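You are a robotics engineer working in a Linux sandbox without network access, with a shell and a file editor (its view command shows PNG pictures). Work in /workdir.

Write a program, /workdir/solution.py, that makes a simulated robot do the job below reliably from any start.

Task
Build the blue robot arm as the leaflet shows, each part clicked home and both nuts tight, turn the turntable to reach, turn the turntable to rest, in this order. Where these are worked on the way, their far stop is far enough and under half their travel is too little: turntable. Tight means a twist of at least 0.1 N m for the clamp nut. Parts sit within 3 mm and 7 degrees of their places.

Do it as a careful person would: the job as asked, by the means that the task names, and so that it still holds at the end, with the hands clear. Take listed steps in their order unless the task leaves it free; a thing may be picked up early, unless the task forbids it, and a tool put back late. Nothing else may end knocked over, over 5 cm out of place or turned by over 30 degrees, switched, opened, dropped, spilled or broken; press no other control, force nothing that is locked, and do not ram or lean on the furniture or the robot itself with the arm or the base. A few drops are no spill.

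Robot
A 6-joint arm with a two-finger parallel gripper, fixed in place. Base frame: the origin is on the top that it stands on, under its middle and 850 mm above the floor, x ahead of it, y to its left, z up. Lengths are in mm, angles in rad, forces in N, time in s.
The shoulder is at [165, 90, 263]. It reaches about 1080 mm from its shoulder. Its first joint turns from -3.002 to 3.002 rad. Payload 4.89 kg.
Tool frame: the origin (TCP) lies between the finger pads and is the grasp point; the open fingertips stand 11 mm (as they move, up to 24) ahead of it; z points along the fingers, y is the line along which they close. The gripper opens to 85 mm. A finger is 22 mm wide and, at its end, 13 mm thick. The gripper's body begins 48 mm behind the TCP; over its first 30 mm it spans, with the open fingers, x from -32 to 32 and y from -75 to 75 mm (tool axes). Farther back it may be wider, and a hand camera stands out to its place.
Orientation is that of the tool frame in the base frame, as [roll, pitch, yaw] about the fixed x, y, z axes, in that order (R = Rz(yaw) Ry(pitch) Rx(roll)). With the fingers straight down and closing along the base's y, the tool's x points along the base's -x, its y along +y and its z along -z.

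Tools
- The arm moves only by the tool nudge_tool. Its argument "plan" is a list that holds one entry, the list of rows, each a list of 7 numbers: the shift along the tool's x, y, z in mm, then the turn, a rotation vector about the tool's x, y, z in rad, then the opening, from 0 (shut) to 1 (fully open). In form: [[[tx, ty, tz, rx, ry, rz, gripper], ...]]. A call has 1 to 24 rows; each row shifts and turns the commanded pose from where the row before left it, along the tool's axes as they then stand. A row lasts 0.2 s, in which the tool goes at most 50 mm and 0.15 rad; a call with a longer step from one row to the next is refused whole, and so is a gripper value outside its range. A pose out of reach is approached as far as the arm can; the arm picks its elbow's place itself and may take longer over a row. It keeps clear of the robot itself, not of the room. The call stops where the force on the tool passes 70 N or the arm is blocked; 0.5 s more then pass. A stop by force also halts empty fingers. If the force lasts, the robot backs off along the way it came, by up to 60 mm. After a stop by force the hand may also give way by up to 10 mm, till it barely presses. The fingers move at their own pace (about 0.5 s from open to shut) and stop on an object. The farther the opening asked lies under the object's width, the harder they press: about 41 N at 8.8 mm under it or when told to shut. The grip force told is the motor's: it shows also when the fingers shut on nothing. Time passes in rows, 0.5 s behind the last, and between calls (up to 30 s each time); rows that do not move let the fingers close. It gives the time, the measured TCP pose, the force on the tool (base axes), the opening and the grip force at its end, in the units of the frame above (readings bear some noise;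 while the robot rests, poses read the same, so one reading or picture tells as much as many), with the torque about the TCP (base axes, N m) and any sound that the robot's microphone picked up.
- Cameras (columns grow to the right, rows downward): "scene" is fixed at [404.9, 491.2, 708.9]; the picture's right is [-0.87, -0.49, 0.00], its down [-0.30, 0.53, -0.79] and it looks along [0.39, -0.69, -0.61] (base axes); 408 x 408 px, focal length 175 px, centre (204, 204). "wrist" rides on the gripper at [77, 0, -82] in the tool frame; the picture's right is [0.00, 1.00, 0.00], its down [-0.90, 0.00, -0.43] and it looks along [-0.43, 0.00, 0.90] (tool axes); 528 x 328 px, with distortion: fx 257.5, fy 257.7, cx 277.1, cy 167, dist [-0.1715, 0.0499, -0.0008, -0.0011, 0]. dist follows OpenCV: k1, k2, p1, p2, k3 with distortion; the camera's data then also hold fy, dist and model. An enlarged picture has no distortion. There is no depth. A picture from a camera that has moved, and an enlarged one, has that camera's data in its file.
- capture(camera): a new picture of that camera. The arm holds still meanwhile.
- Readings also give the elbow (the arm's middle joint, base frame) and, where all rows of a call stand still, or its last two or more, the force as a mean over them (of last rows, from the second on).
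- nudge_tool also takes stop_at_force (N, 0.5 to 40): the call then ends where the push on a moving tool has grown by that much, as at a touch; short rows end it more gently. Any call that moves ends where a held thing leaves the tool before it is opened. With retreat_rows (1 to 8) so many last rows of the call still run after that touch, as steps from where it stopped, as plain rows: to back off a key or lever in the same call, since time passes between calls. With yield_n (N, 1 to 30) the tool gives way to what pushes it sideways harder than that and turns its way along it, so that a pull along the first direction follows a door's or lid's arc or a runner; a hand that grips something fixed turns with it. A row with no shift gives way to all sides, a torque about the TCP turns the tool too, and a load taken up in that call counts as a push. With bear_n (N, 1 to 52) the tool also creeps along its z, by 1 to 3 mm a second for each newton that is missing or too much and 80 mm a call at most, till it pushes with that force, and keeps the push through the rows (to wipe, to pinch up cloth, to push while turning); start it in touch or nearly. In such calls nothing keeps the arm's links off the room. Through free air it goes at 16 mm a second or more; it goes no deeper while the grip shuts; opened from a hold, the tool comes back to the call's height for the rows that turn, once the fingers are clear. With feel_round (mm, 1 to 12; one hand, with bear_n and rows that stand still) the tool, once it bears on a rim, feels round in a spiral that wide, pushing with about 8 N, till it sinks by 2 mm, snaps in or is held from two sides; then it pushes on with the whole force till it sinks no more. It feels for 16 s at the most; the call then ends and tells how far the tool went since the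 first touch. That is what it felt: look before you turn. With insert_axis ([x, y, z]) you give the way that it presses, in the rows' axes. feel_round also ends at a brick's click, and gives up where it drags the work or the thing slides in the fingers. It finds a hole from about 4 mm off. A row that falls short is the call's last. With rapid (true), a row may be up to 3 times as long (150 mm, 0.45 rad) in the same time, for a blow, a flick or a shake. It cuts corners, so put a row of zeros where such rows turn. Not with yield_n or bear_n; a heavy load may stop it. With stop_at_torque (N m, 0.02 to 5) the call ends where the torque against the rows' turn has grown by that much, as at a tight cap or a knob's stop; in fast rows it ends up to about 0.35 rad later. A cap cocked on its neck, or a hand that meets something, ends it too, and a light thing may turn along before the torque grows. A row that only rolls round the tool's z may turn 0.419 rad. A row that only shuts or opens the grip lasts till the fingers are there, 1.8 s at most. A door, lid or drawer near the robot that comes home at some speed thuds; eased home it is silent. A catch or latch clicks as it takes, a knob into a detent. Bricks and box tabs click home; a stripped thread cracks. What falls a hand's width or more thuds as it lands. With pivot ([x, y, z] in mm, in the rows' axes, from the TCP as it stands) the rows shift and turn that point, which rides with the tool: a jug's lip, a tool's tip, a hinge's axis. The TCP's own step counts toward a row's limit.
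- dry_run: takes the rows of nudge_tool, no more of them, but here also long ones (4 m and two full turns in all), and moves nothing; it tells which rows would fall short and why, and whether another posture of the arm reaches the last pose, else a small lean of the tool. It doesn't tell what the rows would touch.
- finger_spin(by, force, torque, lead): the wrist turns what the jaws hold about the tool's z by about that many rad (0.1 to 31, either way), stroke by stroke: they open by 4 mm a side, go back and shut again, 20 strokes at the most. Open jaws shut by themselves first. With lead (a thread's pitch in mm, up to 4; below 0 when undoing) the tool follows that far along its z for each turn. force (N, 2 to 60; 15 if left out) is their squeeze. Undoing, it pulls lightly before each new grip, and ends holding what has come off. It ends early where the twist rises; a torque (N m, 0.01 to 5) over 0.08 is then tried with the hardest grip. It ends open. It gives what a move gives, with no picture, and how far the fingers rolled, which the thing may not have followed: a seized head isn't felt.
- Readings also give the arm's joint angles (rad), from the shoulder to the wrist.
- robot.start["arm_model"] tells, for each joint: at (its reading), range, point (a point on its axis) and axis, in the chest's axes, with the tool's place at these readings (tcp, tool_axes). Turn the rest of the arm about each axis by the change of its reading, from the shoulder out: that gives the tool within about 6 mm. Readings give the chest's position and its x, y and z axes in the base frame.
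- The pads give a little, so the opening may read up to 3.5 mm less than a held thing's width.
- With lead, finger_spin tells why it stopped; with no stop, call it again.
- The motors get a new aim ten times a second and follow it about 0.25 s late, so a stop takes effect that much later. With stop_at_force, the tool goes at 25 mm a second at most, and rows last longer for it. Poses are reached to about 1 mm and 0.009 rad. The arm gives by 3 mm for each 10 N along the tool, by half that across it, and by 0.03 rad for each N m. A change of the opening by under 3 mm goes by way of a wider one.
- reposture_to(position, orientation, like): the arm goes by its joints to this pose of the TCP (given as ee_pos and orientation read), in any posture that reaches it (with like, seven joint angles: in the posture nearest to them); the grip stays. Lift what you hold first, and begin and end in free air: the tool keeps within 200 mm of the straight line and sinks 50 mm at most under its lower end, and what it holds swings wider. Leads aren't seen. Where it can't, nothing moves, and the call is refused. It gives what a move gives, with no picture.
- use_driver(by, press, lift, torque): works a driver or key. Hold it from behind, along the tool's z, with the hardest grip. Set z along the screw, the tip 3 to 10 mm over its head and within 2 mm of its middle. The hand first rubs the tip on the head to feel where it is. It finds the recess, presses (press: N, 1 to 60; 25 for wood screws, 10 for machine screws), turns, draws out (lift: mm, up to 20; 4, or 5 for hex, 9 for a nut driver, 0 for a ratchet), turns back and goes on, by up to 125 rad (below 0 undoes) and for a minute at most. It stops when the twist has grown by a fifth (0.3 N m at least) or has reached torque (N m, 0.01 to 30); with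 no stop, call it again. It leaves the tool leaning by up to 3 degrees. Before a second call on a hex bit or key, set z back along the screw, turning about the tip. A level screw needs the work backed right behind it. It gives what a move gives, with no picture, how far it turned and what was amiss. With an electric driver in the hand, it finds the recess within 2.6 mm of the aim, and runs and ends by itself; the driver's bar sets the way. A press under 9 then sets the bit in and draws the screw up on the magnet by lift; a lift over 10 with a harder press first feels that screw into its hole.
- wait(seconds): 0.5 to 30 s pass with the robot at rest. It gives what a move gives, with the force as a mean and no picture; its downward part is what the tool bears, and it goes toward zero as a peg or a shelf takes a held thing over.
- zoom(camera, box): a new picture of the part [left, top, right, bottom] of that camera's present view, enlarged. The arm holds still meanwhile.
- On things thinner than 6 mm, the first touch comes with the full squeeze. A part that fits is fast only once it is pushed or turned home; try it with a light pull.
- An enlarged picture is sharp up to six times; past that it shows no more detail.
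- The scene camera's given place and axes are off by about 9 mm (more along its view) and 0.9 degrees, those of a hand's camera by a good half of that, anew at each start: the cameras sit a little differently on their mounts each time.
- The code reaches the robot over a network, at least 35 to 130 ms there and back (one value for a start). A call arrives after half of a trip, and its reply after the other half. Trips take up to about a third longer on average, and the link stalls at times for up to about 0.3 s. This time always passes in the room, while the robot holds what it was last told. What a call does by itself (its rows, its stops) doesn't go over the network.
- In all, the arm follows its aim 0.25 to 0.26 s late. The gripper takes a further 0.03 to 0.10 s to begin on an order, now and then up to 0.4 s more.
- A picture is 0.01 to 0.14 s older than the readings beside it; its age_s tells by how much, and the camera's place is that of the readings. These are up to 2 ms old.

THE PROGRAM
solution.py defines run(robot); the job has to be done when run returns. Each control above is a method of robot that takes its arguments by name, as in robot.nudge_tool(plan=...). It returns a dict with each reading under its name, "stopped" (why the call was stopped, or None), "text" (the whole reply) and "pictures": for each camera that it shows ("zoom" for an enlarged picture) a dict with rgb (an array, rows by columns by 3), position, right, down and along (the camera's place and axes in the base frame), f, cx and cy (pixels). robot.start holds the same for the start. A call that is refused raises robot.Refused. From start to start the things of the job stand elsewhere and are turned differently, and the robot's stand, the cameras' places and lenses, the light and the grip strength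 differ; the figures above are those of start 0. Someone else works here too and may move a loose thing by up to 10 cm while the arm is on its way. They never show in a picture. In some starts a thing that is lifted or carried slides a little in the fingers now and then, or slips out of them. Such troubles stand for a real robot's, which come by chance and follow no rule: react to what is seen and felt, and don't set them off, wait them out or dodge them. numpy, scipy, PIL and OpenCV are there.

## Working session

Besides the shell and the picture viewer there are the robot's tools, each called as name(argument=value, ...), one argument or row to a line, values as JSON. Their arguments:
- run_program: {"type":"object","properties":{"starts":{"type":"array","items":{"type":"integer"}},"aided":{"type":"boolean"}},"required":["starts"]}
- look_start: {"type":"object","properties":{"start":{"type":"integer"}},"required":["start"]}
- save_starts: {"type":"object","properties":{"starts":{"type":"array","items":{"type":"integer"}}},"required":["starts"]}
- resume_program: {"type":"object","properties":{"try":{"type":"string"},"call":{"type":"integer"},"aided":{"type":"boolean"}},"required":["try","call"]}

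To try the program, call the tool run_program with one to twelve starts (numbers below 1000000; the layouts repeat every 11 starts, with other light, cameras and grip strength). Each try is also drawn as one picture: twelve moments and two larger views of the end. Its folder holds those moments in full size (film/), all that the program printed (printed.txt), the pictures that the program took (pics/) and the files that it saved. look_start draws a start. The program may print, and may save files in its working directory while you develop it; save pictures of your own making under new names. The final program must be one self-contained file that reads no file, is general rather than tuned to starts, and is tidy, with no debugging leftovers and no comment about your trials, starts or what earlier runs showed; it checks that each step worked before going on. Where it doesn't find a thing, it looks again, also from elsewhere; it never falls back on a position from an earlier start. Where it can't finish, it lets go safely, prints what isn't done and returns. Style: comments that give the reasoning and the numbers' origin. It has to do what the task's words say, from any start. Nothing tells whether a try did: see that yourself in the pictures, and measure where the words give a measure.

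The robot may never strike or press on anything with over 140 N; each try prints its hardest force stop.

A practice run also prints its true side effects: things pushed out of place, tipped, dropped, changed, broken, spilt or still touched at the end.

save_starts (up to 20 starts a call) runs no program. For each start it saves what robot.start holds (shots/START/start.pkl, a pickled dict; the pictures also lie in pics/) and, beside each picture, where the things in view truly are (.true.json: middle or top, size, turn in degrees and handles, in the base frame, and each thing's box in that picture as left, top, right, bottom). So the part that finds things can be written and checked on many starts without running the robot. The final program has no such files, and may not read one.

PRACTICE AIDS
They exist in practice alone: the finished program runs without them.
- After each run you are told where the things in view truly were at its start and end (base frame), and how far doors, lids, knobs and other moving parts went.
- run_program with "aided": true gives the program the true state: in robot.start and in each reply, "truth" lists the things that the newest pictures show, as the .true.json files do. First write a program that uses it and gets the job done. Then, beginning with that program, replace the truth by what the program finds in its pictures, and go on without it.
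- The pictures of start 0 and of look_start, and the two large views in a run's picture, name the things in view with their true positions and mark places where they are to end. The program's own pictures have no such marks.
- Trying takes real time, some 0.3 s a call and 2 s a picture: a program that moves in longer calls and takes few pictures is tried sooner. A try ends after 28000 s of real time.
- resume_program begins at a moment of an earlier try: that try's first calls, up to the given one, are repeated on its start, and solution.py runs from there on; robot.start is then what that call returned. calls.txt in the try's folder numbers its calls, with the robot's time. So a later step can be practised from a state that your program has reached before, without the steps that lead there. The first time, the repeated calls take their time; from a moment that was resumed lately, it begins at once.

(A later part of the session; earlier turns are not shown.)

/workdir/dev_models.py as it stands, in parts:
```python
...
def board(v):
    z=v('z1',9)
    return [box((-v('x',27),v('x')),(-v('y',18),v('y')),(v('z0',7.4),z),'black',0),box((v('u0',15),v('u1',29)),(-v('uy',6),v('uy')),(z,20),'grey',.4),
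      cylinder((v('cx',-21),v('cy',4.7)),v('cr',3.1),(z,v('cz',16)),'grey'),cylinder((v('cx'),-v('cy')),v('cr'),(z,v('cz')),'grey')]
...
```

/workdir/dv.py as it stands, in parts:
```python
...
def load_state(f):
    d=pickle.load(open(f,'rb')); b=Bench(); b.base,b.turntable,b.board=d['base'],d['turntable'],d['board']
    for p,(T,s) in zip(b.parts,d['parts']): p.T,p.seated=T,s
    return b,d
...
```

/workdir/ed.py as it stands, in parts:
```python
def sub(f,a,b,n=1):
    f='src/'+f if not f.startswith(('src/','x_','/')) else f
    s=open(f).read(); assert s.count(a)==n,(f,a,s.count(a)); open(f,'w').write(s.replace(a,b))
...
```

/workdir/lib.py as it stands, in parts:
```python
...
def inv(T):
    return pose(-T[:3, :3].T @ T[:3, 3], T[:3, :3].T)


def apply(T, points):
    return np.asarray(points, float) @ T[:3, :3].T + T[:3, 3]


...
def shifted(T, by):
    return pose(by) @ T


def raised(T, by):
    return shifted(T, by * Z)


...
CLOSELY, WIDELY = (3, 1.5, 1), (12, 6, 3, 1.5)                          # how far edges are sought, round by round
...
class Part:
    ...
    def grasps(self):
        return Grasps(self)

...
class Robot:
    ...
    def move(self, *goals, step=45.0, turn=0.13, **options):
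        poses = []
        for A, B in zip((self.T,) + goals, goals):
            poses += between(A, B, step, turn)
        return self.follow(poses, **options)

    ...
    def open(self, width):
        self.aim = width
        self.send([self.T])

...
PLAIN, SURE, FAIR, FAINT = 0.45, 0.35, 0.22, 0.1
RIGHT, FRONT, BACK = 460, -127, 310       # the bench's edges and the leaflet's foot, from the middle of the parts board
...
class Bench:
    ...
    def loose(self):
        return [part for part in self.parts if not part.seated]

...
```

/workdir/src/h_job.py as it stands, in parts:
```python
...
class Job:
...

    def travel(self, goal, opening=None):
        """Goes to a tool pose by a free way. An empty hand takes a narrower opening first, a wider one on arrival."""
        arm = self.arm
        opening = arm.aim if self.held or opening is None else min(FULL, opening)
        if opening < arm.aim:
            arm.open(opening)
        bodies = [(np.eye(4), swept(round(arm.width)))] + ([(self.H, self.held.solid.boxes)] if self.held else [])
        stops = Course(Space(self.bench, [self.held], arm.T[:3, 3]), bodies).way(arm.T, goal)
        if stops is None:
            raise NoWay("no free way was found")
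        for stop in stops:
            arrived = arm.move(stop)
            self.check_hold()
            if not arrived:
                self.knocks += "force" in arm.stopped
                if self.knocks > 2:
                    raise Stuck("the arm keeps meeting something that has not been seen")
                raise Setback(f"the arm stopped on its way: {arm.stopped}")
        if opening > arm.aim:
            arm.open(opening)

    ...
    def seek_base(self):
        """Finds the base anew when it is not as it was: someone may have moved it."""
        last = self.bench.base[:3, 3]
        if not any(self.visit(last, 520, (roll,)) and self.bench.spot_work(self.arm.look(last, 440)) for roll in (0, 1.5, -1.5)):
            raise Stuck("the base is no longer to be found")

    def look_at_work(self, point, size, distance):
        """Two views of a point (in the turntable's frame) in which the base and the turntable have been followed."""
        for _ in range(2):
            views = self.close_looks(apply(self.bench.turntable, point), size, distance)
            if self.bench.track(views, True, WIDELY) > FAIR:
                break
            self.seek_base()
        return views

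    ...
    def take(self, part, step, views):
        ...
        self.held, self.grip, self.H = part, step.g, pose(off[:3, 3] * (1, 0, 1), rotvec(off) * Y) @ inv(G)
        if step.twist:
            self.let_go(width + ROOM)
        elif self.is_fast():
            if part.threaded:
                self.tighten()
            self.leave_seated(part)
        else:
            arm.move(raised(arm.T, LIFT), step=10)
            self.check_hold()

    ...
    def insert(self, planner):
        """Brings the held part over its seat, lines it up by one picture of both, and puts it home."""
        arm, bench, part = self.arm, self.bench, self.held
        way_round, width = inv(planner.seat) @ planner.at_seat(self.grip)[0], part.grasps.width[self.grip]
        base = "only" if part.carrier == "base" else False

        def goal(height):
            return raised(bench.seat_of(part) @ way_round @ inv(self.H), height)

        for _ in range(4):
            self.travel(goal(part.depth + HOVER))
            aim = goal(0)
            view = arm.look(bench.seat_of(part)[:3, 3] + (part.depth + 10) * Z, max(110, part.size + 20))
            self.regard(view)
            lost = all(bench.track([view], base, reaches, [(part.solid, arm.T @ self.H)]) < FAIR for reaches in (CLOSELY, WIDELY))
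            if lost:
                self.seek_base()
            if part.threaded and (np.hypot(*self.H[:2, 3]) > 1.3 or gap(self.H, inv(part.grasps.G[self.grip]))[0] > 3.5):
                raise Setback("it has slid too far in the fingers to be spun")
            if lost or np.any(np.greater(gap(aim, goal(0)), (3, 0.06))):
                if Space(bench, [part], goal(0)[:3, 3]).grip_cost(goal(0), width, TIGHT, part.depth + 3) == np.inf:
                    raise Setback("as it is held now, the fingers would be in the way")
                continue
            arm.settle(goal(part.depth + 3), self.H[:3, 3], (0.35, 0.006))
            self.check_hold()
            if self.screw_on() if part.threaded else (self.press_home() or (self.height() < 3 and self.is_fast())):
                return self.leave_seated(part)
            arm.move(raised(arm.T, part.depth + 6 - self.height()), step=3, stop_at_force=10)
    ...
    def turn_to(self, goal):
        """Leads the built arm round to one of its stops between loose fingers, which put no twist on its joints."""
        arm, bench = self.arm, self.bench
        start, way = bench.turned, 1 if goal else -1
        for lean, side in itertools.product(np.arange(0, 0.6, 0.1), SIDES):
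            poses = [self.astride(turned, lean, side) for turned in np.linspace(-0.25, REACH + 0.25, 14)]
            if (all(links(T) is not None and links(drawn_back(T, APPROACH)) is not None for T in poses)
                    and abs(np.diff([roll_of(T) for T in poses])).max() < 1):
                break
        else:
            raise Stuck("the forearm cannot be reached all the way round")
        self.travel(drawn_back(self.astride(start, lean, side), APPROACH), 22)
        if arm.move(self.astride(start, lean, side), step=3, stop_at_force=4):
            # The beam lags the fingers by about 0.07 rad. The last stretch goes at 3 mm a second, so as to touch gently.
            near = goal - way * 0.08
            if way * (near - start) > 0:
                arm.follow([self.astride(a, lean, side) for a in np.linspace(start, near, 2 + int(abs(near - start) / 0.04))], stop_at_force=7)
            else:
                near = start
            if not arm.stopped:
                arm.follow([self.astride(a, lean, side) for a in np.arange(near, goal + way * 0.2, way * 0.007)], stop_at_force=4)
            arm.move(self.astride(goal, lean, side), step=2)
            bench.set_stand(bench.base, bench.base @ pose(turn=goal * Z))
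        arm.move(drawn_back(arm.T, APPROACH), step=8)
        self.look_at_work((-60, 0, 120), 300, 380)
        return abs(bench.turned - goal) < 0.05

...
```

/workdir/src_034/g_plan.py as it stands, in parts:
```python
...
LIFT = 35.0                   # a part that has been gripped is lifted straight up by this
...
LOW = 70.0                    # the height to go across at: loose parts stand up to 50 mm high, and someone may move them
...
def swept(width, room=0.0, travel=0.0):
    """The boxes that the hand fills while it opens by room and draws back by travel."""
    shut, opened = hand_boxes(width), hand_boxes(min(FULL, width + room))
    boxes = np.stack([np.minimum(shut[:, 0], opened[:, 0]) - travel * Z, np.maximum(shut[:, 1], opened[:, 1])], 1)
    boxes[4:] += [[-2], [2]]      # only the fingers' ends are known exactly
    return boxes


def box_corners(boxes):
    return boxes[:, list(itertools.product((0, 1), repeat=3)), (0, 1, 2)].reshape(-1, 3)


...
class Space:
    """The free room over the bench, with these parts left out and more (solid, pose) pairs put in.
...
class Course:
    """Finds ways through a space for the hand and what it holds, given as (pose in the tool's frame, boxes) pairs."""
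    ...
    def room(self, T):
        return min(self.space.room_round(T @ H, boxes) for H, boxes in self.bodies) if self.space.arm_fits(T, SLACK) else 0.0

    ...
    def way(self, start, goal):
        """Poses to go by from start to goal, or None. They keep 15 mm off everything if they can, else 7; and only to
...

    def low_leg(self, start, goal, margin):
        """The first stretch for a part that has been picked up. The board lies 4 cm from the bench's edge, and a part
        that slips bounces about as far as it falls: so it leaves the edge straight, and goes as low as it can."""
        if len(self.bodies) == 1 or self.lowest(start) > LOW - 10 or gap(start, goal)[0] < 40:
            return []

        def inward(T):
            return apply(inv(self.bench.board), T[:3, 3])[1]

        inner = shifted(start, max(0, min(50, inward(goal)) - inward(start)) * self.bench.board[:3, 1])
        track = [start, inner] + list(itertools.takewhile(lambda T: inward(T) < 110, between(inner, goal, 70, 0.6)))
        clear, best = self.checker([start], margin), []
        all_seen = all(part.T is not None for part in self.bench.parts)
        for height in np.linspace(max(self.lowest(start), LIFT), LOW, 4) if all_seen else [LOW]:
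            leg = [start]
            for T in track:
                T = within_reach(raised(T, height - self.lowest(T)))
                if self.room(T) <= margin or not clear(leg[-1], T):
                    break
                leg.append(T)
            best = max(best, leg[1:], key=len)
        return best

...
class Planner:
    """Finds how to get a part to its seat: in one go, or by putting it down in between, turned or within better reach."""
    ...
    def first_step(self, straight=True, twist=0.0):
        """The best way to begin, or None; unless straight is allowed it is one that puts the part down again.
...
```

View /workdir/m.png

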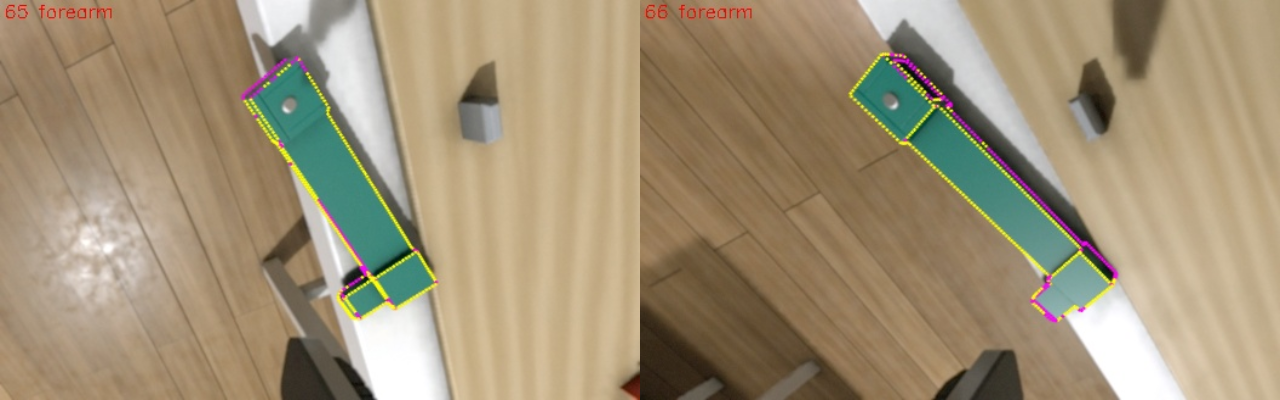

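```bash
cd /workdir && cut -c1-190 runs/035_start69/log.txt | sed -n '/== clamp bar/,/== left/p' | head -42; echo ------; cut -c1-190 runs/035_start77/log.txt | sed -n '/== green claw/,/== blue/p' | head -70
```

```text
 271 == clamp bar  rt 713 cpu 119
 280   examine 0.76 [ 551.9 -409.4    6.9][-2.1  8.7 29.4] moved 0.5 0.02 ['o13', 'o14']
 280   take w15.9+12 tip[0. 0. 3.] dir[ 0.  0. -1.] lean 9 roll -1.4 cost 2.1 seat 
 307   holds w16.1 34N [0.1 0.  0.5][ 0. -0.  0.]
 314   regard 0.11 0.63 drift 0.9 [0.1 0.4 3.1][ 0.  -0.5 -0.1] SLIP
 314   track 0.52 [ 0.1 -0.1  0. ][0.  0.  0.1] angle -0.2 ['o15']
 317   regard 0.58 0.63 drift 0.1 [-0.1  0.3 -0.1][-0.1  0.1  0.1] 
 317   track 0.53 [0.1 0.1 0. ][ 0.   0.  -0.1] angle -0.4 ['o16']
 320      nudge_ {} h=17.6 F [0.  0.1 0.5] w0.0 ['stopped in row 1: the held thing left the tool']
 320   SETBACK it slipped out of the fingers
 320 == clamp bar  rt 793 cpu 136
 326   examine 0.26 [ 772.4 -456.6   96.8][-15.7  -1.6 -46.8] moved 8.3 0.28 ['o17', 'o18']
 326   search 2 {'clamp bar': 0.0}
 344   search 2 {'clamp bar': 0.0}
 380   search 9 {'clamp bar': 0.0}
 468   search 23 {'clamp bar': 0.0}
 574   search 23 {'clamp bar': 0.0}
 574   take w15.9+12 tip[0. 0. 5.] dir[0. 0. 1.] lean 16 roll 0.2 cost 1.8 seat 
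 620   holds w18.1 34N [-0.   0.   0.1][0.  0.1 0. ]
 622   regard 0.18 0.29 drift 0.1 [ 0.2  0.3 -4.4][ 0.   2.1 -0.5] SLIP
 622   track 0.57 [-0.2  0.   0. ][0.  0.  0.1] angle -0.2 ['o19']
 622   SETBACK as it is held now, the fingers would be in the way
 622   parking [ 562.4 -582.4   19.4][180.   0. -60.] [ 562.4 -582.4    8.1][  0.   0. -60.]
 632   regard 0.34 0.56 drift 0.2 [-0.3  0.6 -0.2][ 0.4 -0.1  0.4] 
 636 == clamp bar  rt 1242 cpu 262
 645   examine 0.79 [ 562.7 -580.8    8.1][  0.    0.  -61.4] moved 1.7 0.02 ['o20', 'o21']
 645   take w15.9+12 tip[0. 0. 3.] dir[ 0.  0. -1.] lean 0 roll 0.0 cost 3.0 seat 
 660   holds w15.8 34N [0.3 0.  0.4][ 0.  -0.3  0. ]
 667   regard 0.52 0.66 drift 1.2 [-0.2  0.4 -0.1][ 0.   0.3 -0.2] 
 667   track 0.54 [ 0.2 -0.3  0. ][ 0.   0.  -0.1] angle -0.3 ['o22']
 674      nudge_ {'stop_at_force': 4} h=0.8 F [-0.8  0.   1.4] w15.8 ['stopped in row 10: force']
 674   home True [ 0.  -0.1  0.8][-0.1 -0.1  0.2]
 678   sits clamp bar True 0.55 0.55 [-0.1  0.2  0.6][1.2 0.7 0.3] ['o23']
 678 == left clamp nut  rt 1285 cpu 266
------
1080 == green claw finger  rt 1790 cpu 217
1090   examine 0.39 [769.7 -14.1   8. ][ 0.   0.1 -3.8] moved 0.5 0.00 ['o52', 'o53']
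1090   search 2 {'green cla': 0.38}
1090   take w9.2+12 tip[-19.  -8.   4.] dir[ 0.  0. -1.] lean 0 roll -0.6 cost 3.2 seat 
1110   holds w9.5 38N [-0.3  0.  -0.2][ 0.  -0.1 -0. ]
1114      nudge_ {} h=-165.9 F [0.3 0.7 0.1] w0.0 ['stopped in row 3: the held thing left the tool']
1114   SETBACK it slipped out of the fingers
1114 == green claw finger  rt 1842 cpu 226
1122   examine 0.00 [716.8  10.6   7.9][ -0.1   0.3 -11.6] moved 1.1 0.02 ['o54', 'o55']
1122   search 2 {'green cla': 0.53}
1122   examine 0.54 [752.1  86.5   8.9][ -1.2  -8.6 -82.8] moved 0.6 0.04 ['o56', 'o57']
1134   examine 0.52 [752.2  86.3   9.1][ -0.7  -8.9 -83.4] moved 0.3 0.01 ['o58', 'o59']
1134   take w9.2+12 tip[-23. -10.   8.] dir[-0.5 -0.2 -0.9] lean 23 roll 0.9 cost 8.6 seat 
1152   holds w9.2 37N [-0.2  0.  -0.1][-0.  -0.1  0. ]
1160   regard 0.23 0.45 drift 0.2 [-0.2 -0.7 -0.1][ 0.3 -0.6 -0.2] 
1160   track 0.20 [0. 0. 0.][0. 0. 0.] angle -0.4 ['o60']
1160   track 0.18 [0. 0. 0.][0. 0. 0.] angle -0.4 ['o61']
1166   track 0.38 [-1.2 -0.5  0. ][ 0.   0.  -0.7] angle -0.6 ['o62']
1166   SOUGHT BASE [1.  0.3 0. ][0.  0.  0.2]
1175   regard 0.44 0.47 drift 0.4 [-0.1 -0.1 -0.1][-0.   0.   0.2] 
1175   track 0.15 [0. 0. 0.][0. 0. 0.] angle -0.6 ['o63']
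1175   track 0.21 [0. 0. 0.][0. 0. 0.] angle -0.6 ['o64']
1181   track 0.13 [0. 0. 0.][0. 0. 0.] angle 16.0 ['o65']
1191   track 0.39 [0.1 0.1 0. ][ 0.   0.  -9.7] angle -4.7 ['o66']
1191   SOUGHT BASE [-4.3  2.9  0. ][0.  0.  4.3]
1203   regard 0.44 0.45 drift 0.5 [0.1 0.1 0.1][-0.2  0.   0.1] 
1203   track 0.11 [0. 0. 0.][0. 0. 0.] angle -4.7 ['o67']
1203   track 0.12 [0. 0. 0.][0. 0. 0.] angle -4.7 ['o68']
1210   track 0.39 [-1.3 -0.4  0. ][ 0.   0.  -0.7] angle -0.6 ['o69']
1210   SOUGHT BASE [ 3.9 -3.2  0. ][ 0.   0.  -4.4]
1217   regard 0.02 0.44 drift 1.2 [-1.7  0.1 -1.3][-0.2 -0.2  0.2] SLIP
1217   track 0.12 [0. 0. 0.][0. 0. 0.] angle -0.6 ['o70']
1217   track 0.12 [0. 0. 0.][0. 0. 0.] angle -0.6 ['o71']
1223   track 0.39 [-1.1 -0.5  0. ][ 0.   0.  -0.7] angle -0.6 ['o72']
1223   SOUGHT BASE [ 0.3 -0.2  0. ][ 0.  0. -0.]
1223   SETBACK it did not go into its seat
1223   parking [714.   -4.1   8. ][  0.   0. -30.] [714.   -4.1   8. ][  0.   0. -30.]
1234   regard 0.29 0.27 drift 0.8 [ 0.  -0.1  0.1][ 0.   0.3 -0. ] 
1238      nudge_ {'stop_at_force': 3} h=-227.1 F [-0.1  0.3  0.7] w9.2 ['stopped in row 10: force']
1240 == green claw finger  rt 2059 cpu 279
1249   examine 0.44 [714.2  -3.5   8.1][ -0.2  -0.  -30.3] moved 0.7 0.01 ['o73', 'o74']
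1249   search 2 {'green cla': 0.44}
1249   take w9.2+12 tip[-19.  -8.   4.] dir[ 0.  0. -1.] lean 0 roll -0.1 cost 4.7 seat 
1270   holds w9.7 38N [-0.3  0.  -0.2][-0.   0.3 -0. ]
1279   regard 0.20 0.37 drift 0.1 [ 0.2 -0.6  0.1][ 0.1 -0.7 -0.2] 
1279   track 0.36 [-0.2  0.4  0. ][0.  0.  0.2] angle -0.3 ['o75']
1288      nudge_ {'stop_at_force': 4} h=-0.5 F [0.  1.2 0.6] w9.7 ['heard: snap', 'stopped in row 16: force']
1288   home True [ 0.2  0.1 -0.5][-0.1  0.2 -0.2]
1292   sits green claw finger True 0.53 0.56 [ 0.4  0.3 -0.5][ 0.3 -0.6 -0.2] ['o76']
1292 == blue claw finger  rt 2115 cpu 288
```

```bash
cd /workdir && python -c "
import cv2,numpy as np
ims=[cv2.imread('runs/035_start77/o%03d.jpg'%k) for k in (60,63,70,75)]
ims=[cv2.resize(i,(800,500)) for i in ims]
cv2.imwrite('m.png',np.vstack([np.hstack(ims[:2]),np.hstack(ims[2:])]))"; python - <<'E'
import glob,collections,numpy as np
S=collections.defaultdict(list)
for f in glob.glob('/workdir/runs/0[23]*_start*/log.txt'):
    r=int(f.split('runs/')[1][:3])
    if r<28: continue
    cur=None;prev=''
    for l in open(f):
        if '==' in l: cur=l.split('==')[1].split('  ')[0].replace('ASIDE','').split(' rt')[0].strip()
        if ' track ' in l and ' regard ' in prev: S[cur].append(float(l.split()[2]))
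        prev=l
for k,v in S.items(): print(k,len(v),np.sort(v)[:8],np.median(v))
E
```

```text
battery pack 67 [0.03 0.04 0.06 0.1  0.39 0.4  0.41 0.42] 0.47
control board 65 [0.23 0.24 0.25 0.26 0.27 0.29 0.29 0.3 ] 0.36
shoulder servo 62 [0.56 0.58 0.58 0.58 0.59 0.59 0.59 0.59] 0.64
clamp bar 69 [0.01 0.02 0.45 0.46 0.48 0.48 0.48 0.49] 0.53
left clamp nut 60 [0.46 0.48 0.49 0.5  0.51 0.52 0.52 0.52] 0.57
right clamp nut 59 [0.41 0.43 0.43 0.43 0.44 0.45 0.45 0.45] 0.5
upper arm 58 [0.42 0.44 0.45 0.45 0.46 0.47 0.47 0.47] 0.515
elbow servo 57 [0.05 0.49 0.49 0.49 0.5  0.5  0.51 0.53] 0.6
servo clip 57 [0.44 0.44 0.47 0.47 0.48 0.49 0.49 0.5 ] 0.54
forearm 56 [0.33 0.34 0.36 0.36 0.36 0.36 0.36 0.36] 0.39
claw plate 55 [0.28 0.35 0.35 0.36 0.36 0.36 0.37 0.37] 0.41
claw servo 53 [0.39 0.39 0.4  0.4  0.42 0.42 0.43 0.43] 0.5
green claw finger 61 [0.07 0.09 0.11 0.11 0.11 0.12 0.15 0.15] 0.41
blue claw finger 53 [0.26 0.28 0.31 0.31 0.32 0.32 0.32 0.33] 0.36
```

View /workdir/m.png

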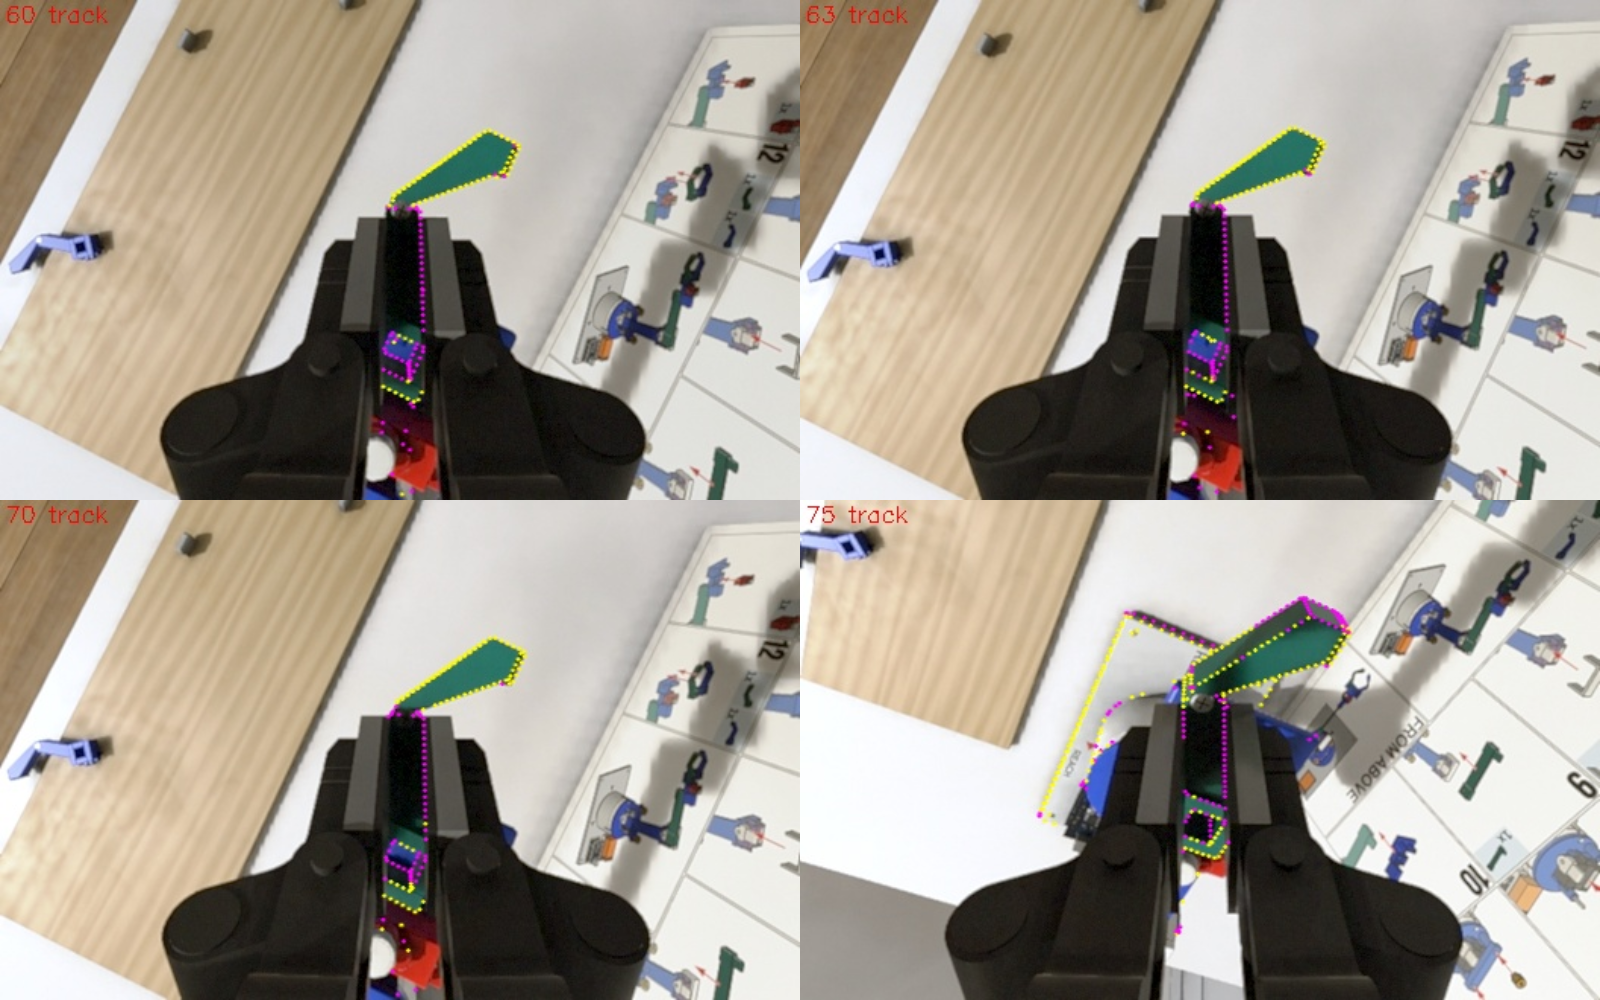

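```bash
cd /workdir && cp -r src src_035 && python - <<'E'
from ed import *
sub('src/g_plan.py','''    def low_leg(self, start, goal, margin):
        """The first stretch for a part that has been picked up. The board lies 4 cm from the bench's edge, and a part
        that slips bounces about as far as it falls: so it leaves the edge straight, and goes as low as it can."""
''','''    def lift_off(self, start):
        """Poses to lift a part by. The board lies only 4 cm from the bench's edge, so a part from near there is drawn
        in over the board at once, till it is 6 cm from the edge, and no higher than it has to be."""
        (_, (H, boxes)), board = self.bodies, self.bench.board
        far = FRONT + 60 - apply(inv(board) @ start @ H, box_corners(boxes))[:, 1].min()
        for height in (18, LIFT, 52, LOW) if far > 10 else ():
            track = [shifted(start, height * Z + way * board[:3, 1]) for way in np.linspace(0, far, int(far / 10) + 2)]
            top = raised(track[-1], max(0, LIFT - height))
            if all(self.room(T) > 4 for T in track + [top]):
                return [track[0], track[-1], top]
        return [raised(start, LIFT)]

    def low_leg(self, start, goal, margin):
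        """The first stretch for a part that has been lifted. One that slips bounces about as far as it falls: so it
        goes straight away from the bench's edge, and as low as it can."""
''')
sub('src/h_job.py','''    def travel(self, goal, opening=None):
''','''    def course(self):
        """The ways open to the hand as it is now, with what it holds."""
        arm = self.arm
        bodies = [(np.eye(4), swept(round(arm.width)))] + ([(self.H, self.held.solid.boxes)] if self.held else [])
        return Course(Space(self.bench, [self.held], arm.T[:3, 3]), bodies)

    def travel(self, goal, opening=None):
''')
sub('src/h_job.py','''        bodies = [(np.eye(4), swept(round(arm.width)))] + ([(self.H, self.held.solid.boxes)] if self.held else [])
        stops = Course(Space(self.bench, [self.held], arm.T[:3, 3]), bodies).way(arm.T, goal)
''','''        stops = self.course().way(arm.T, goal)
''')
sub('src/h_job.py','''            arm.move(raised(arm.T, LIFT), step=10)
''','''            arm.move(*self.course().lift_off(arm.T), step=12)
''')
sub('src/h_job.py','''    def look_at_work(self, point, size, distance):
        """Two views of a point (in the turntable's frame) in which the base and the turntable have been followed."""
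''','''    def look_at_work(self, point=(-60, 0, 120), size=300, distance=380):
        """Two views of a point in the turntable's frame, or else of the whole arm, in which the base and the
        turntable have been followed."""
''')
sub('src/h_job.py','self.look_at_work((-60, 0, 120), 300, 380)','self.look_at_work()')
sub('src/h_job.py','''        base = "only" if part.carrier == "base" else False
''','''        base, sought = "only" if part.carrier == "base" else False, False
''')
sub('src/h_job.py','''            lost = all(bench.track([view], base, reaches, [(part.solid, arm.T @ self.H)]) < FAIR for reaches in (CLOSELY, WIDELY))
            if lost:
                self.seek_base()
''','''            seen = any(bench.track([view], base, reaches, [(part.solid, arm.T @ self.H)]) > FAIR
                       for reaches in (CLOSELY, WIDELY))
            # If the work doesn't show, it has been moved or the hand hides it: views from elsewhere do for both.
            sought = not seen and not sought
            if sought:
                self.look_at_work()
''')
sub('src/h_job.py','if lost or np.any(','if sought or np.any(')
E
./mk.sh; cat > t56.py <<'E'
from dv import *
# lift_off for all loose parts of some states
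seen=set()
for f in sorted(glob.glob('runs/035_start*/state*.pkl')+glob.glob('runs/032_start*/state*.pkl')):
    st=int(f.split('start')[1].split('/')[0])
    if st in seen: continue
    seen.add(st); b,d=load_state(f); out=[]
    for p in b.loose():
        if p.T is None or apply(inv(b.board),p.middle)[1]>-50: continue
        s=Planner(b,p).first_step()
        if not s: continue
        G=p.grasps.G[s.g]; T=s.T@G; c=Course(Space(b,[p],T[:3,3]),[(np.eye(4),swept(round(p.grasps.width[s.g]))),(inv(G),p.solid.boxes)])
        t=time.time(); w=c.lift_off(T); near=apply(inv(b.board)@p.T,p.solid.corners)[:,1].min()
        out.append('%s %d:%s'%(p.name[:7],near,(b.board[:3,:3].T@(w[min(1,len(w)-1)]-T)[:3,3])[1:].round().astype(int)))
    print(st,out,flush=True)
E
timeout 550 python t56.py
```

```text
58 ['shoulde -122:[56 18]']
60 ['right c -108:[42 35]', 'forearm -114:[48 18]', 'green c -70:[ 0 35]']
61 ['upper a -110:[44 52]', 'servo c -62:[ 0 35]', 'forearm -66:[ 0 35]', 'green c -69:[ 0 35]']
62 ['servo c -75:[ 0 35]', 'forearm -114:[47 18]', 'claw se -117:[50 18]']
65 ['right c -73:[ 0 35]', 'forearm -111:[44 18]']
67 ['forearm -129:[62 35]', 'claw se -123:[57 18]']
20 ['shoulde -106:[40 18]', 'servo c -119:[52 18]', 'forearm -157:[91 52]', 'green c -86:[20 18]']
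69 []
70 ['battery -87:[20 18]', 'shoulde -116:[49 18]', 'right c -123:[56 18]', 'forearm -141:[75 35]']
71 ['left cl -108:[42 35]', 'forearm -114:[47 18]', 'green c -70:[ 0 35]']
72 ['servo c -62:[ 0 35]', 'forearm -66:[ 0 35]', 'claw se -121:[54 52]', 'green c -69:[ 0 35]']
73 ['claw se -117:[51 18]']
75 ['servo c -119:[53 18]', 'forearm -157:[92 52]', 'green c -86:[20 18]']
76 ['right c -73:[ 0 35]', 'forearm -111:[44 18]']
77 ['blue cl -107:[50 18]']
78 ['forearm -128:[62 35]', 'claw se -123:[57 18]']
```

```bash
cd /workdir && cp lib.py lib_pre.py && awk 'length>120 {print FILENAME":"FNR": "$0}' src/*.py | sed 's/^src\///; s/\.py//'
```

```text
b_solid:4: COLOURS = ["blue", "green", "red", "purple", "orange", "gold", "black", "brass", "white", "grey", "wood", "hole", "hand"]
c_vision:14:     """For each pixel of a white-balanced picture (the bench reads 1), how well it goes with each of COLOURS (0 to 255)."""
c_vision:173:         contrast = (change[:, 1:-1] / (4 * profile[:, 2:-2] + 0.08)).sum(2)       # grain grows with the root of the light
c_vision:229: ALIKE = 0.2                                                             # neighbouring points err alike: five count as one
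c_vision:268:         return max((fit(solid, P, [view], WIDELY, loose=(12, 12, 12, 0.02, 0.02, 0.05)) for P in guesses), key=score_of)[0]
c_vision:273:         found = [Edges(solid, T, view, reach, (), 700) if reach < 40 else Edges(solid, alone(view), view, 1.5, (), 700) for view in views]
c_vision:313:         self.layers = np.pad(np.uint8(np.multiply(layers, 255)), [(0, 0), (BORDER,) * 2, (BORDER,) * 2], constant_values=77)
c_vision:324:         mask = cv2.morphologyEx(np.uint8(self.colours[..., COLOURS.index(colour)] > 0.5), cv2.MORPH_CLOSE, np.ones((3, 3)))
c_vision:341:         windows = np.lib.stride_tricks.sliding_window_view(self.layers, 2 * half[::-1] + 1, (1, 2))[..., ::stride, ::stride]
c_vision:360:         return shifted(T, self.rays_end(self.pixels(middle) + (stride * u, stride * v) - half, middle[2]) - middle), score[v, u]
d_kit:66:              box(span(19.3, 98), span(2.2, -9), (12, 21), "black"), box(span(14.3, 98), span(2.2, -35), (12, 21), "black")]
d_kit:87:     "control board": [box(span(27), span(17.9), (8, 9.5), "black", 0), box((15.1, 28.9), span(5.95), (9.5, 19.7), "grey", 0.4),
d_kit:93:     "clamp nut": [cylinder((0, 0), 8.35, (3.8, 12.8), "brass", radius=0.4), cylinder((0, 0), 5.4, (0, 3.8), "brass", sides=16),
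d_kit:109:     "claw servo": [box(span(5.95), span(11.35), (0, 21.3), "red", 0.6), box(span(5.95), span(16), (15.2, 17.6), "red", 0.4),
d_kit:151:         grid = np.stack(np.meshgrid(*(np.arange(a + 0.7, b, 1.5) for a, b in zip(solid.low, solid.high))), -1).reshape(-1, 3)
d_kit:165:         """Whether the part topples into this resting attitude if it is let go on the bench with this direction of it up."""
d_kit:190:                     [((-32, -10), span(4.6, 0.5 * side), (0, 10.1), 1, 0.44 * side), ((-30, -7), span(9, -9 * side), (0, 10.1), 2),
d_kit:196:              [(span(24), span(14.85), (1.5, 20.2), 1), (span(25.85), span(13), (1.5, 20.2), 0), (span(24), span(13), (0, 21.7), 2)]),
d_kit:201:              [(span(19), span(18.35), (0.7, 19.5), 1), (span(19.75), (-7, 17.6), (0.7, 19.5), 0), (span(19), span(17.6), (0, 20.2), 2)]),
d_kit:210:              [(span(15.65), (-3.5, 14), (0.7, 16.3), 0), (span(15), span(14.8), (0.7, 16.3), 1), (span(15), span(14), (0, 17), 2)]),
d_kit:217:              [(span(11.4), span(6.9), (0.5, 21.4), 1), ((-63, -41), span(24.8), (0.5, 4), 1), (span(9, -26), span(15), (4.4, 12.7), 1),
e_arm:186:         middle = np.array([lens["cx"], lens["cy"]]) + lens["f"] * flat * (1 + lens["dist"][0] * r2 + lens["dist"][1] * r2 ** 2)
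e_arm:190:         reply = self.listen(self.robot.zoom(camera="wrist", box=[float(v) for v in (*(middle - half), *(middle + half))]))
f_bench:14:         poses = [planar(pose(sketch.rays_end(seed, DECK))) @ turn for seed in sketch.blobs("blue", 7000) for turn in turns]
f_bench:31:     face = apply(T, np.dstack([*np.meshgrid(np.arange(-18, 16, 0.5), np.arange(-10, 10, 0.5)), np.full((40, 68), 21.7)]))
f_bench:34:     # Closing fills in thin strokes but not shadows. Strokes read under 0.8 of what is round them, a plain face over 0.93.
f_bench:35:     return max((0.87 - np.percentile(shade / cv2.morphologyEx(shade, cv2.MORPH_CLOSE, np.ones((7, 7))), 4) for shade in shades), default=0)
f_bench:91:             B, support = fit(lower, B, views, reaches, [*blockers, (upper, T)], (slack, slack, 0.02, 2e-4, 2e-4, 0.01 * slack), most=900)
f_bench:94:             T, support = fit(upper, T, views, reaches, [*blockers, (lower, B)], (slack, slack, 0.02, 2e-4, 2e-4, 0.04 * slack), T, 1200)
f_bench:104:         self.set_stand(B, max((B @ pose(turn=a * Z) for a in np.linspace(0, REACH, 31)), key=lambda T: sketch.match(upper, T)[1]))
f_bench:128:         height = np.where(np.hypot(x, y) < 47.7 + spare, DECK, PLATE * ((abs(x - 16) < 115.6 + spare) & (abs(y) < 65.8 + spare)))
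f_bench:136:         grid = np.stack([*np.meshgrid(np.arange(-900, 600, 4), np.arange(-700, 300, 4)), np.full((250, 375), BOARD[2])], -1)
f_bench:151:                 best = score.max(), planar(pose(grid.reshape(-1, 3)[score.argmax()], (a + heading(self.base[:3, 0])) * Z))
f_bench:159:         self.board = planar(max((T, T @ pose(turn=np.pi * Z)), key=lambda P: fit(pegs, P, views, (2,), loose=[0.01] * 6)[1]))
f_bench:207:         T, support = fit(part.solid, self.tipped(part, free), views, (2, 1.5), blockers, (3, 3, 0.03, 0.002, 0.002, 0.1), most=250)
f_bench:215:         """Measures a part in close views. From afar most parts look much the same turned end for end, so that is tried too."""
f_bench:217:         if gap(part.T, self.seat_of(part))[0] < 1:        # it may stick part way in its seat, and lean by its play there
f_bench:229:             T = max(T, T @ about(part.solid.centre, np.pi * X), key=lambda P: printed(P, views) + 0.01 * P[:3, 2] @ part.T[:3, 2])
f_bench:265:         """(sketch, seed) pairs on patches of the part's colour; of seeds at one spot, that nearest to a picture's middle."""
g_plan:10: LOW = 70.0                    # the height to go across at: loose parts stand up to 50 mm high, and someone may move them
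g_plan:12: SLACK = 3.0                   # a pose chosen at one of the arm's limits is reached a little off it, so ways may pass them by this
g_plan:30:     points = points[np.all((points > boxes[:, 0].min(0) - 20) & (points < boxes[:, 1].max(0) + 20), axis=1)].astype(np.float32)
g_plan:63:         leaned = tool_pose(T[:3, 3], apply(pose(turn=lean * sideways), T[:3, 2]), np.clip(roll_of(T), 0.001 - ROLL, ROLL - 0.001))
g_plan:134:         across the picture. Where there is a choice it looks from 30 degrees off plumb, and unlike another sight line."""
g_plan:135:         leans = [np.zeros(3)] + [np.tan(lean) * level(k * np.pi / 4) for lean in (0.15, 0.3, 0.45, 0.6, 0.8) for k in range(8)]
g_plan:142:                 costs.append(4 * lean @ lean + 0.2 * abs(roll) + (len(acrosses) > 1) * ((angle(ray, -Z) - 0.55) / 0.25) ** 2
g_plan:163:         return min(self.space.room_round(T @ H, boxes) for H, boxes in self.bodies) if self.space.arm_fits(T, SLACK) else 0.0
g_plan:234:             for up, down in itertools.product(*(itertools.islice(self.exits(T, height, clear), 3) for T in (start, goal))):
g_plan:236:                 middle = within_reach(tool_pose(detour + height * Z, A[:3, 2] + B[:3, 2] - Z, (roll_of(A) + roll_of(B)) / 2))
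g_plan:247:         for first, away in itertools.product((T, drawn_back(raised(T, -LIFT), APPROACH)), [0 * Z, -80 * T[:3, 2]] + sideways):
g_plan:261:             lines = [[spans[k].mean()] if k == axis else np.arange(spans[k, 0] + 0.25, spans[k, 1], 0.5) for k in range(3)]
g_plan:282:                 sure = 0.25 * np.count_nonzero((abs(w - offset) < 9.5) & (d < tip - 1.5))       # mm2, if it is 1.5 mm off
g_plan:290:                 lever = np.hypot(*(centre + middle[0] * ahead + middle[1] * side)[:2])      # it goes home along its own z axis
g_plan:294:                 rows += [(pose(centre + side * offset + ahead * (tip - fingertip(width)), R), width, hold, push) for R in turns]
g_plan:315:             over[:, self.width == width] += (heights[:, self.width == width, :3] @ box_corners(swept(width, ROOM)).T).min(2)
g_plan:320:         return (self.slant(R, STEEPEST) + np.vectorize(lambda height: crowding(over_ground(height)))(self.headroom(R))).min(0)
g_plan:355:     """Finds how to get a part to its seat: in one go, or by putting it down in between, turned or within better reach."""
g_plan:360:         self.here, self.there = (Space(bench, [part, *gone], apply(T, part.solid.centre), more) for T in (part.T, self.seat))
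g_plan:380:         """For each grasp: the cost of putting the part down from it and going on, given that of going on from each rest."""
g_plan:393:             ways = [min(way, cheapest(cost + later, grasps.own_cost), key=lambda way: way[1]) for way, cost in zip(ways, takings)]
g_plan:458:                 _, cost = cheapest(grasps.slant(end, 0.9) + grasps.hold, lambda s, g: np.inf if grasps.own_cost(g) == np.inf
g_plan:469:                 if T is not None and Course(self.here, [(np.eye(4), swept(width))]).route(drawn_back(T, APPROACH), overhead(T), 7):
g_plan:477:         leans = [np.zeros(3)] + [np.tan(lean) * level(heading(way) + k * np.pi / 4) for lean in (0.25, 0.5, 0.8) for k in range(8)]
g_plan:487:             if touches and all(self.here.clearance(shifted(T, step), hand) > 2.5 for step in np.linspace(0 * push, push + 4 * way, 8)):
h_job:18:         self.held = self.H = self.grip = None     # the part in the hand, its pose in the tool's frame, and the grasp's number
h_job:73:             if any(self.visit(target, far, (0, 1.5, -1.5), (0, 0.45, -0.45), unlike=sight) for far in (distance, 1.5 * distance)):
h_job:90:             T, support = max((spot_stand(arm.look(spot, 260, balance=True)) for spot in spots), key=score_of, default=(None, 0))
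h_job:100:         if not any(self.visit(last, 520, (roll,)) and self.bench.spot_work(self.arm.look(last, 440)) for roll in (0, 1.5, -1.5)):
h_job:117:         for distance, roll, across in ((400, 0, 0), (270, 0, 0.55), (180, 0, 0), (270, 1.6, -0.5), (220, -1.6, 0), (270, -1.6, 0.5)):
h_job:138:         grips = [within_reach(bench.turntable @ pose((0, -3, 70.7 + fingertip(48)), axes(-Z, side * Y))) for side in SIDES]
h_job:165:         """Views 230 x 370 mm large that overlap along the board: first of the board itself, then of what is round it."""
h_job:192:         In deep shade few edges show: a fair match will do if it comes up again where the part was, or if none is better.
h_job:229:         sight, down = (pose(pads, axes(way - close * (way @ close), cross(close, way))) for way in (pads - view.camera[:3, 3], -Z))
h_job:235:                                for far, swing in itertools.product((0, 4, 9), (0, -0.2, 0.2, -0.45, 0.45))), key=score_of)
h_job:276:         if support < 0.6 * FAIR or gap(T, part.T, part.solid.centre)[0] > 3 or (gap(T, part.T)[1] > 0.08 and not part.threaded):
h_job:278:         T, _ = fit(part.solid, part.T, views + [view], (1.5, 1), blockers, (1, 1, 0.05, 0.004, 0.004, 1e-3 if part.threaded else 0.03))
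h_job:372:             if part.threaded and (np.hypot(*self.H[:2, 3]) > 1.3 or gap(self.H, inv(part.grasps.G[self.grip]))[0] > 3.5):
h_job:398:         overhang = np.linalg.norm((self.bench.seat_of(part) - self.bench.turntable)[:2, 3]) > 60 and part.carrier != "base"
h_job:517:                     step = Planner(self.bench, other, self.bench.to_come(other), later[:later.index(other)] + [part]).first_step()
h_job:545:         """Puts the parts in, in order. The work is looked over at the end, and whenever something is heard to pop off."""
h_job:582:             # The beam lags the fingers by about 0.07 rad. The last stretch goes at 3 mm a second, so as to touch gently.
h_job:585:                 arm.follow([self.astride(a, lean, side) for a in np.linspace(start, near, 2 + int(abs(near - start) / 0.04))], stop_at_force=7)
h_job:589:                 arm.follow([self.astride(a, lean, side) for a in np.arange(near, goal + way * 0.2, way * 0.007)], stop_at_force=4)
h_job:615:         print("Not done: " + "; ".join(undone) + "." if undone else "The arm is built, and was turned to REACH and back to REST.")
```

```bash
cd /workdir && ls && wc -l src/*.py && cat mk.sh && cat ed.py && awk 'length>120 {print FILENAME":"FNR": "$0}' src/*.py | wc -l
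```

```text
all.png
all4.sh
an1.py
an2.py
body.pkl
cal.pkl
calib0.py
det0.png
det1.png
det10.png
det2.png
det3.png
det4.png
det5.png
det6.png
det7.png
det8.png
det9.png
dev_fit.py
dev_fit1.py
dev_fit2.py
dev_models.py
dev_ortho.py
dv.py
e1.py
e2.py
e3.py
e4.py
e5.py
ed.py
err0.pkl
err5.pkl
errs.py
fit1.pkl
fit2.pkl
lib.py
lib_pre.py
log.txt
m.png
m1.png
m2.png
m3.png
mc
mc2
mc3
mk.sh
mont.py
o1.txt
o2.txt
ov.py
ov_bar.png
ov_base.png
ov_battery.png
ov_board.png
ov_clawservo.png
ov_clip.png
ov_elbow.png
ov_finger.png
ov_forearm.png
ov_nut.png
ov_plate.png
ov_shoulder.png
ov_table.png
ov_upper.png
pick.py
pics
pr.sh
pre.py
runs
scene0.pkl
scene1.pkl
scene10.pkl
scene2.pkl
scene3.pkl
scene4.pkl
scene5.pkl
scene6.pkl
scene7.pkl
scene8.pkl
scene9.pkl
sh2.py
sheet.py
shots
show_all.py
solution.py
src
src_018
src_021
src_025
src_029
src_030
src_034
src_035
start0
t1.py
t10.py
t11.py
t12.py
t13.py
t14.py
t15.py
t16.py
t17.py
t18.py
t19.py
t2.py
t20.py
t21.py
t22.pkl
t22.py
t23.py
t24.py
t25.py
t26.py
t27.py
t28.py
t29.py
t3.py
t30.py
t31.py
t32.py
t33.py
t34.py
t35.py
t36.py
t37.py
t38.py
t39.py
t4.py
t40.py
t41.py
t42.py
t43.py
t44.py
t45.py
t46.py
t47.py
t5.py
t50.py
t51.py
t52.py
t53.py
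t54.py
t55.py
t56.py
t6.py
t7.py
t8.py
t9.py
x1.py
x2.py
x3.py
x_base.py
x_body.py
x_common.py
x_drag.py
x_drop.py
x_drop2.py
x_far.py
x_log.py
x_nut.py
xc.py
xc2.py
   103 src/a_head.py
   120 src/b_solid.py
   360 src/c_vision.py
   225 src/d_kit.py
   198 src/e_arm.py
   295 src/f_bench.py
   524 src/g_plan.py
   624 src/h_job.py
  2449 total
#!/bin/bash
# lib.py = all modules; solution.py = lib + given main
cd /workdir; cat src/*.py > lib.py
if [ -n "$1" ]; then cat lib.py "$@" > solution.py; else cp lib.py solution.py; fi
def sub(f,a,b,n=1):
    f='src/'+f if not f.startswith(('src/','x_','/')) else f
    s=open(f).read(); assert s.count(a)==n,(f,a,s.count(a)); open(f,'w').write(s.replace(a,b))
def cut(f,a,b,new):
    f='src/'+f if not f.startswith(('src/','x_','/')) else f
    s=open(f).read(); assert s.count(a)==1,(f,a,s.count(a)); i=s.index(a); j=s.index(b,i+1) if b else len(s); open(f,'w').write(s[:i]+new+s[j:])
84
```

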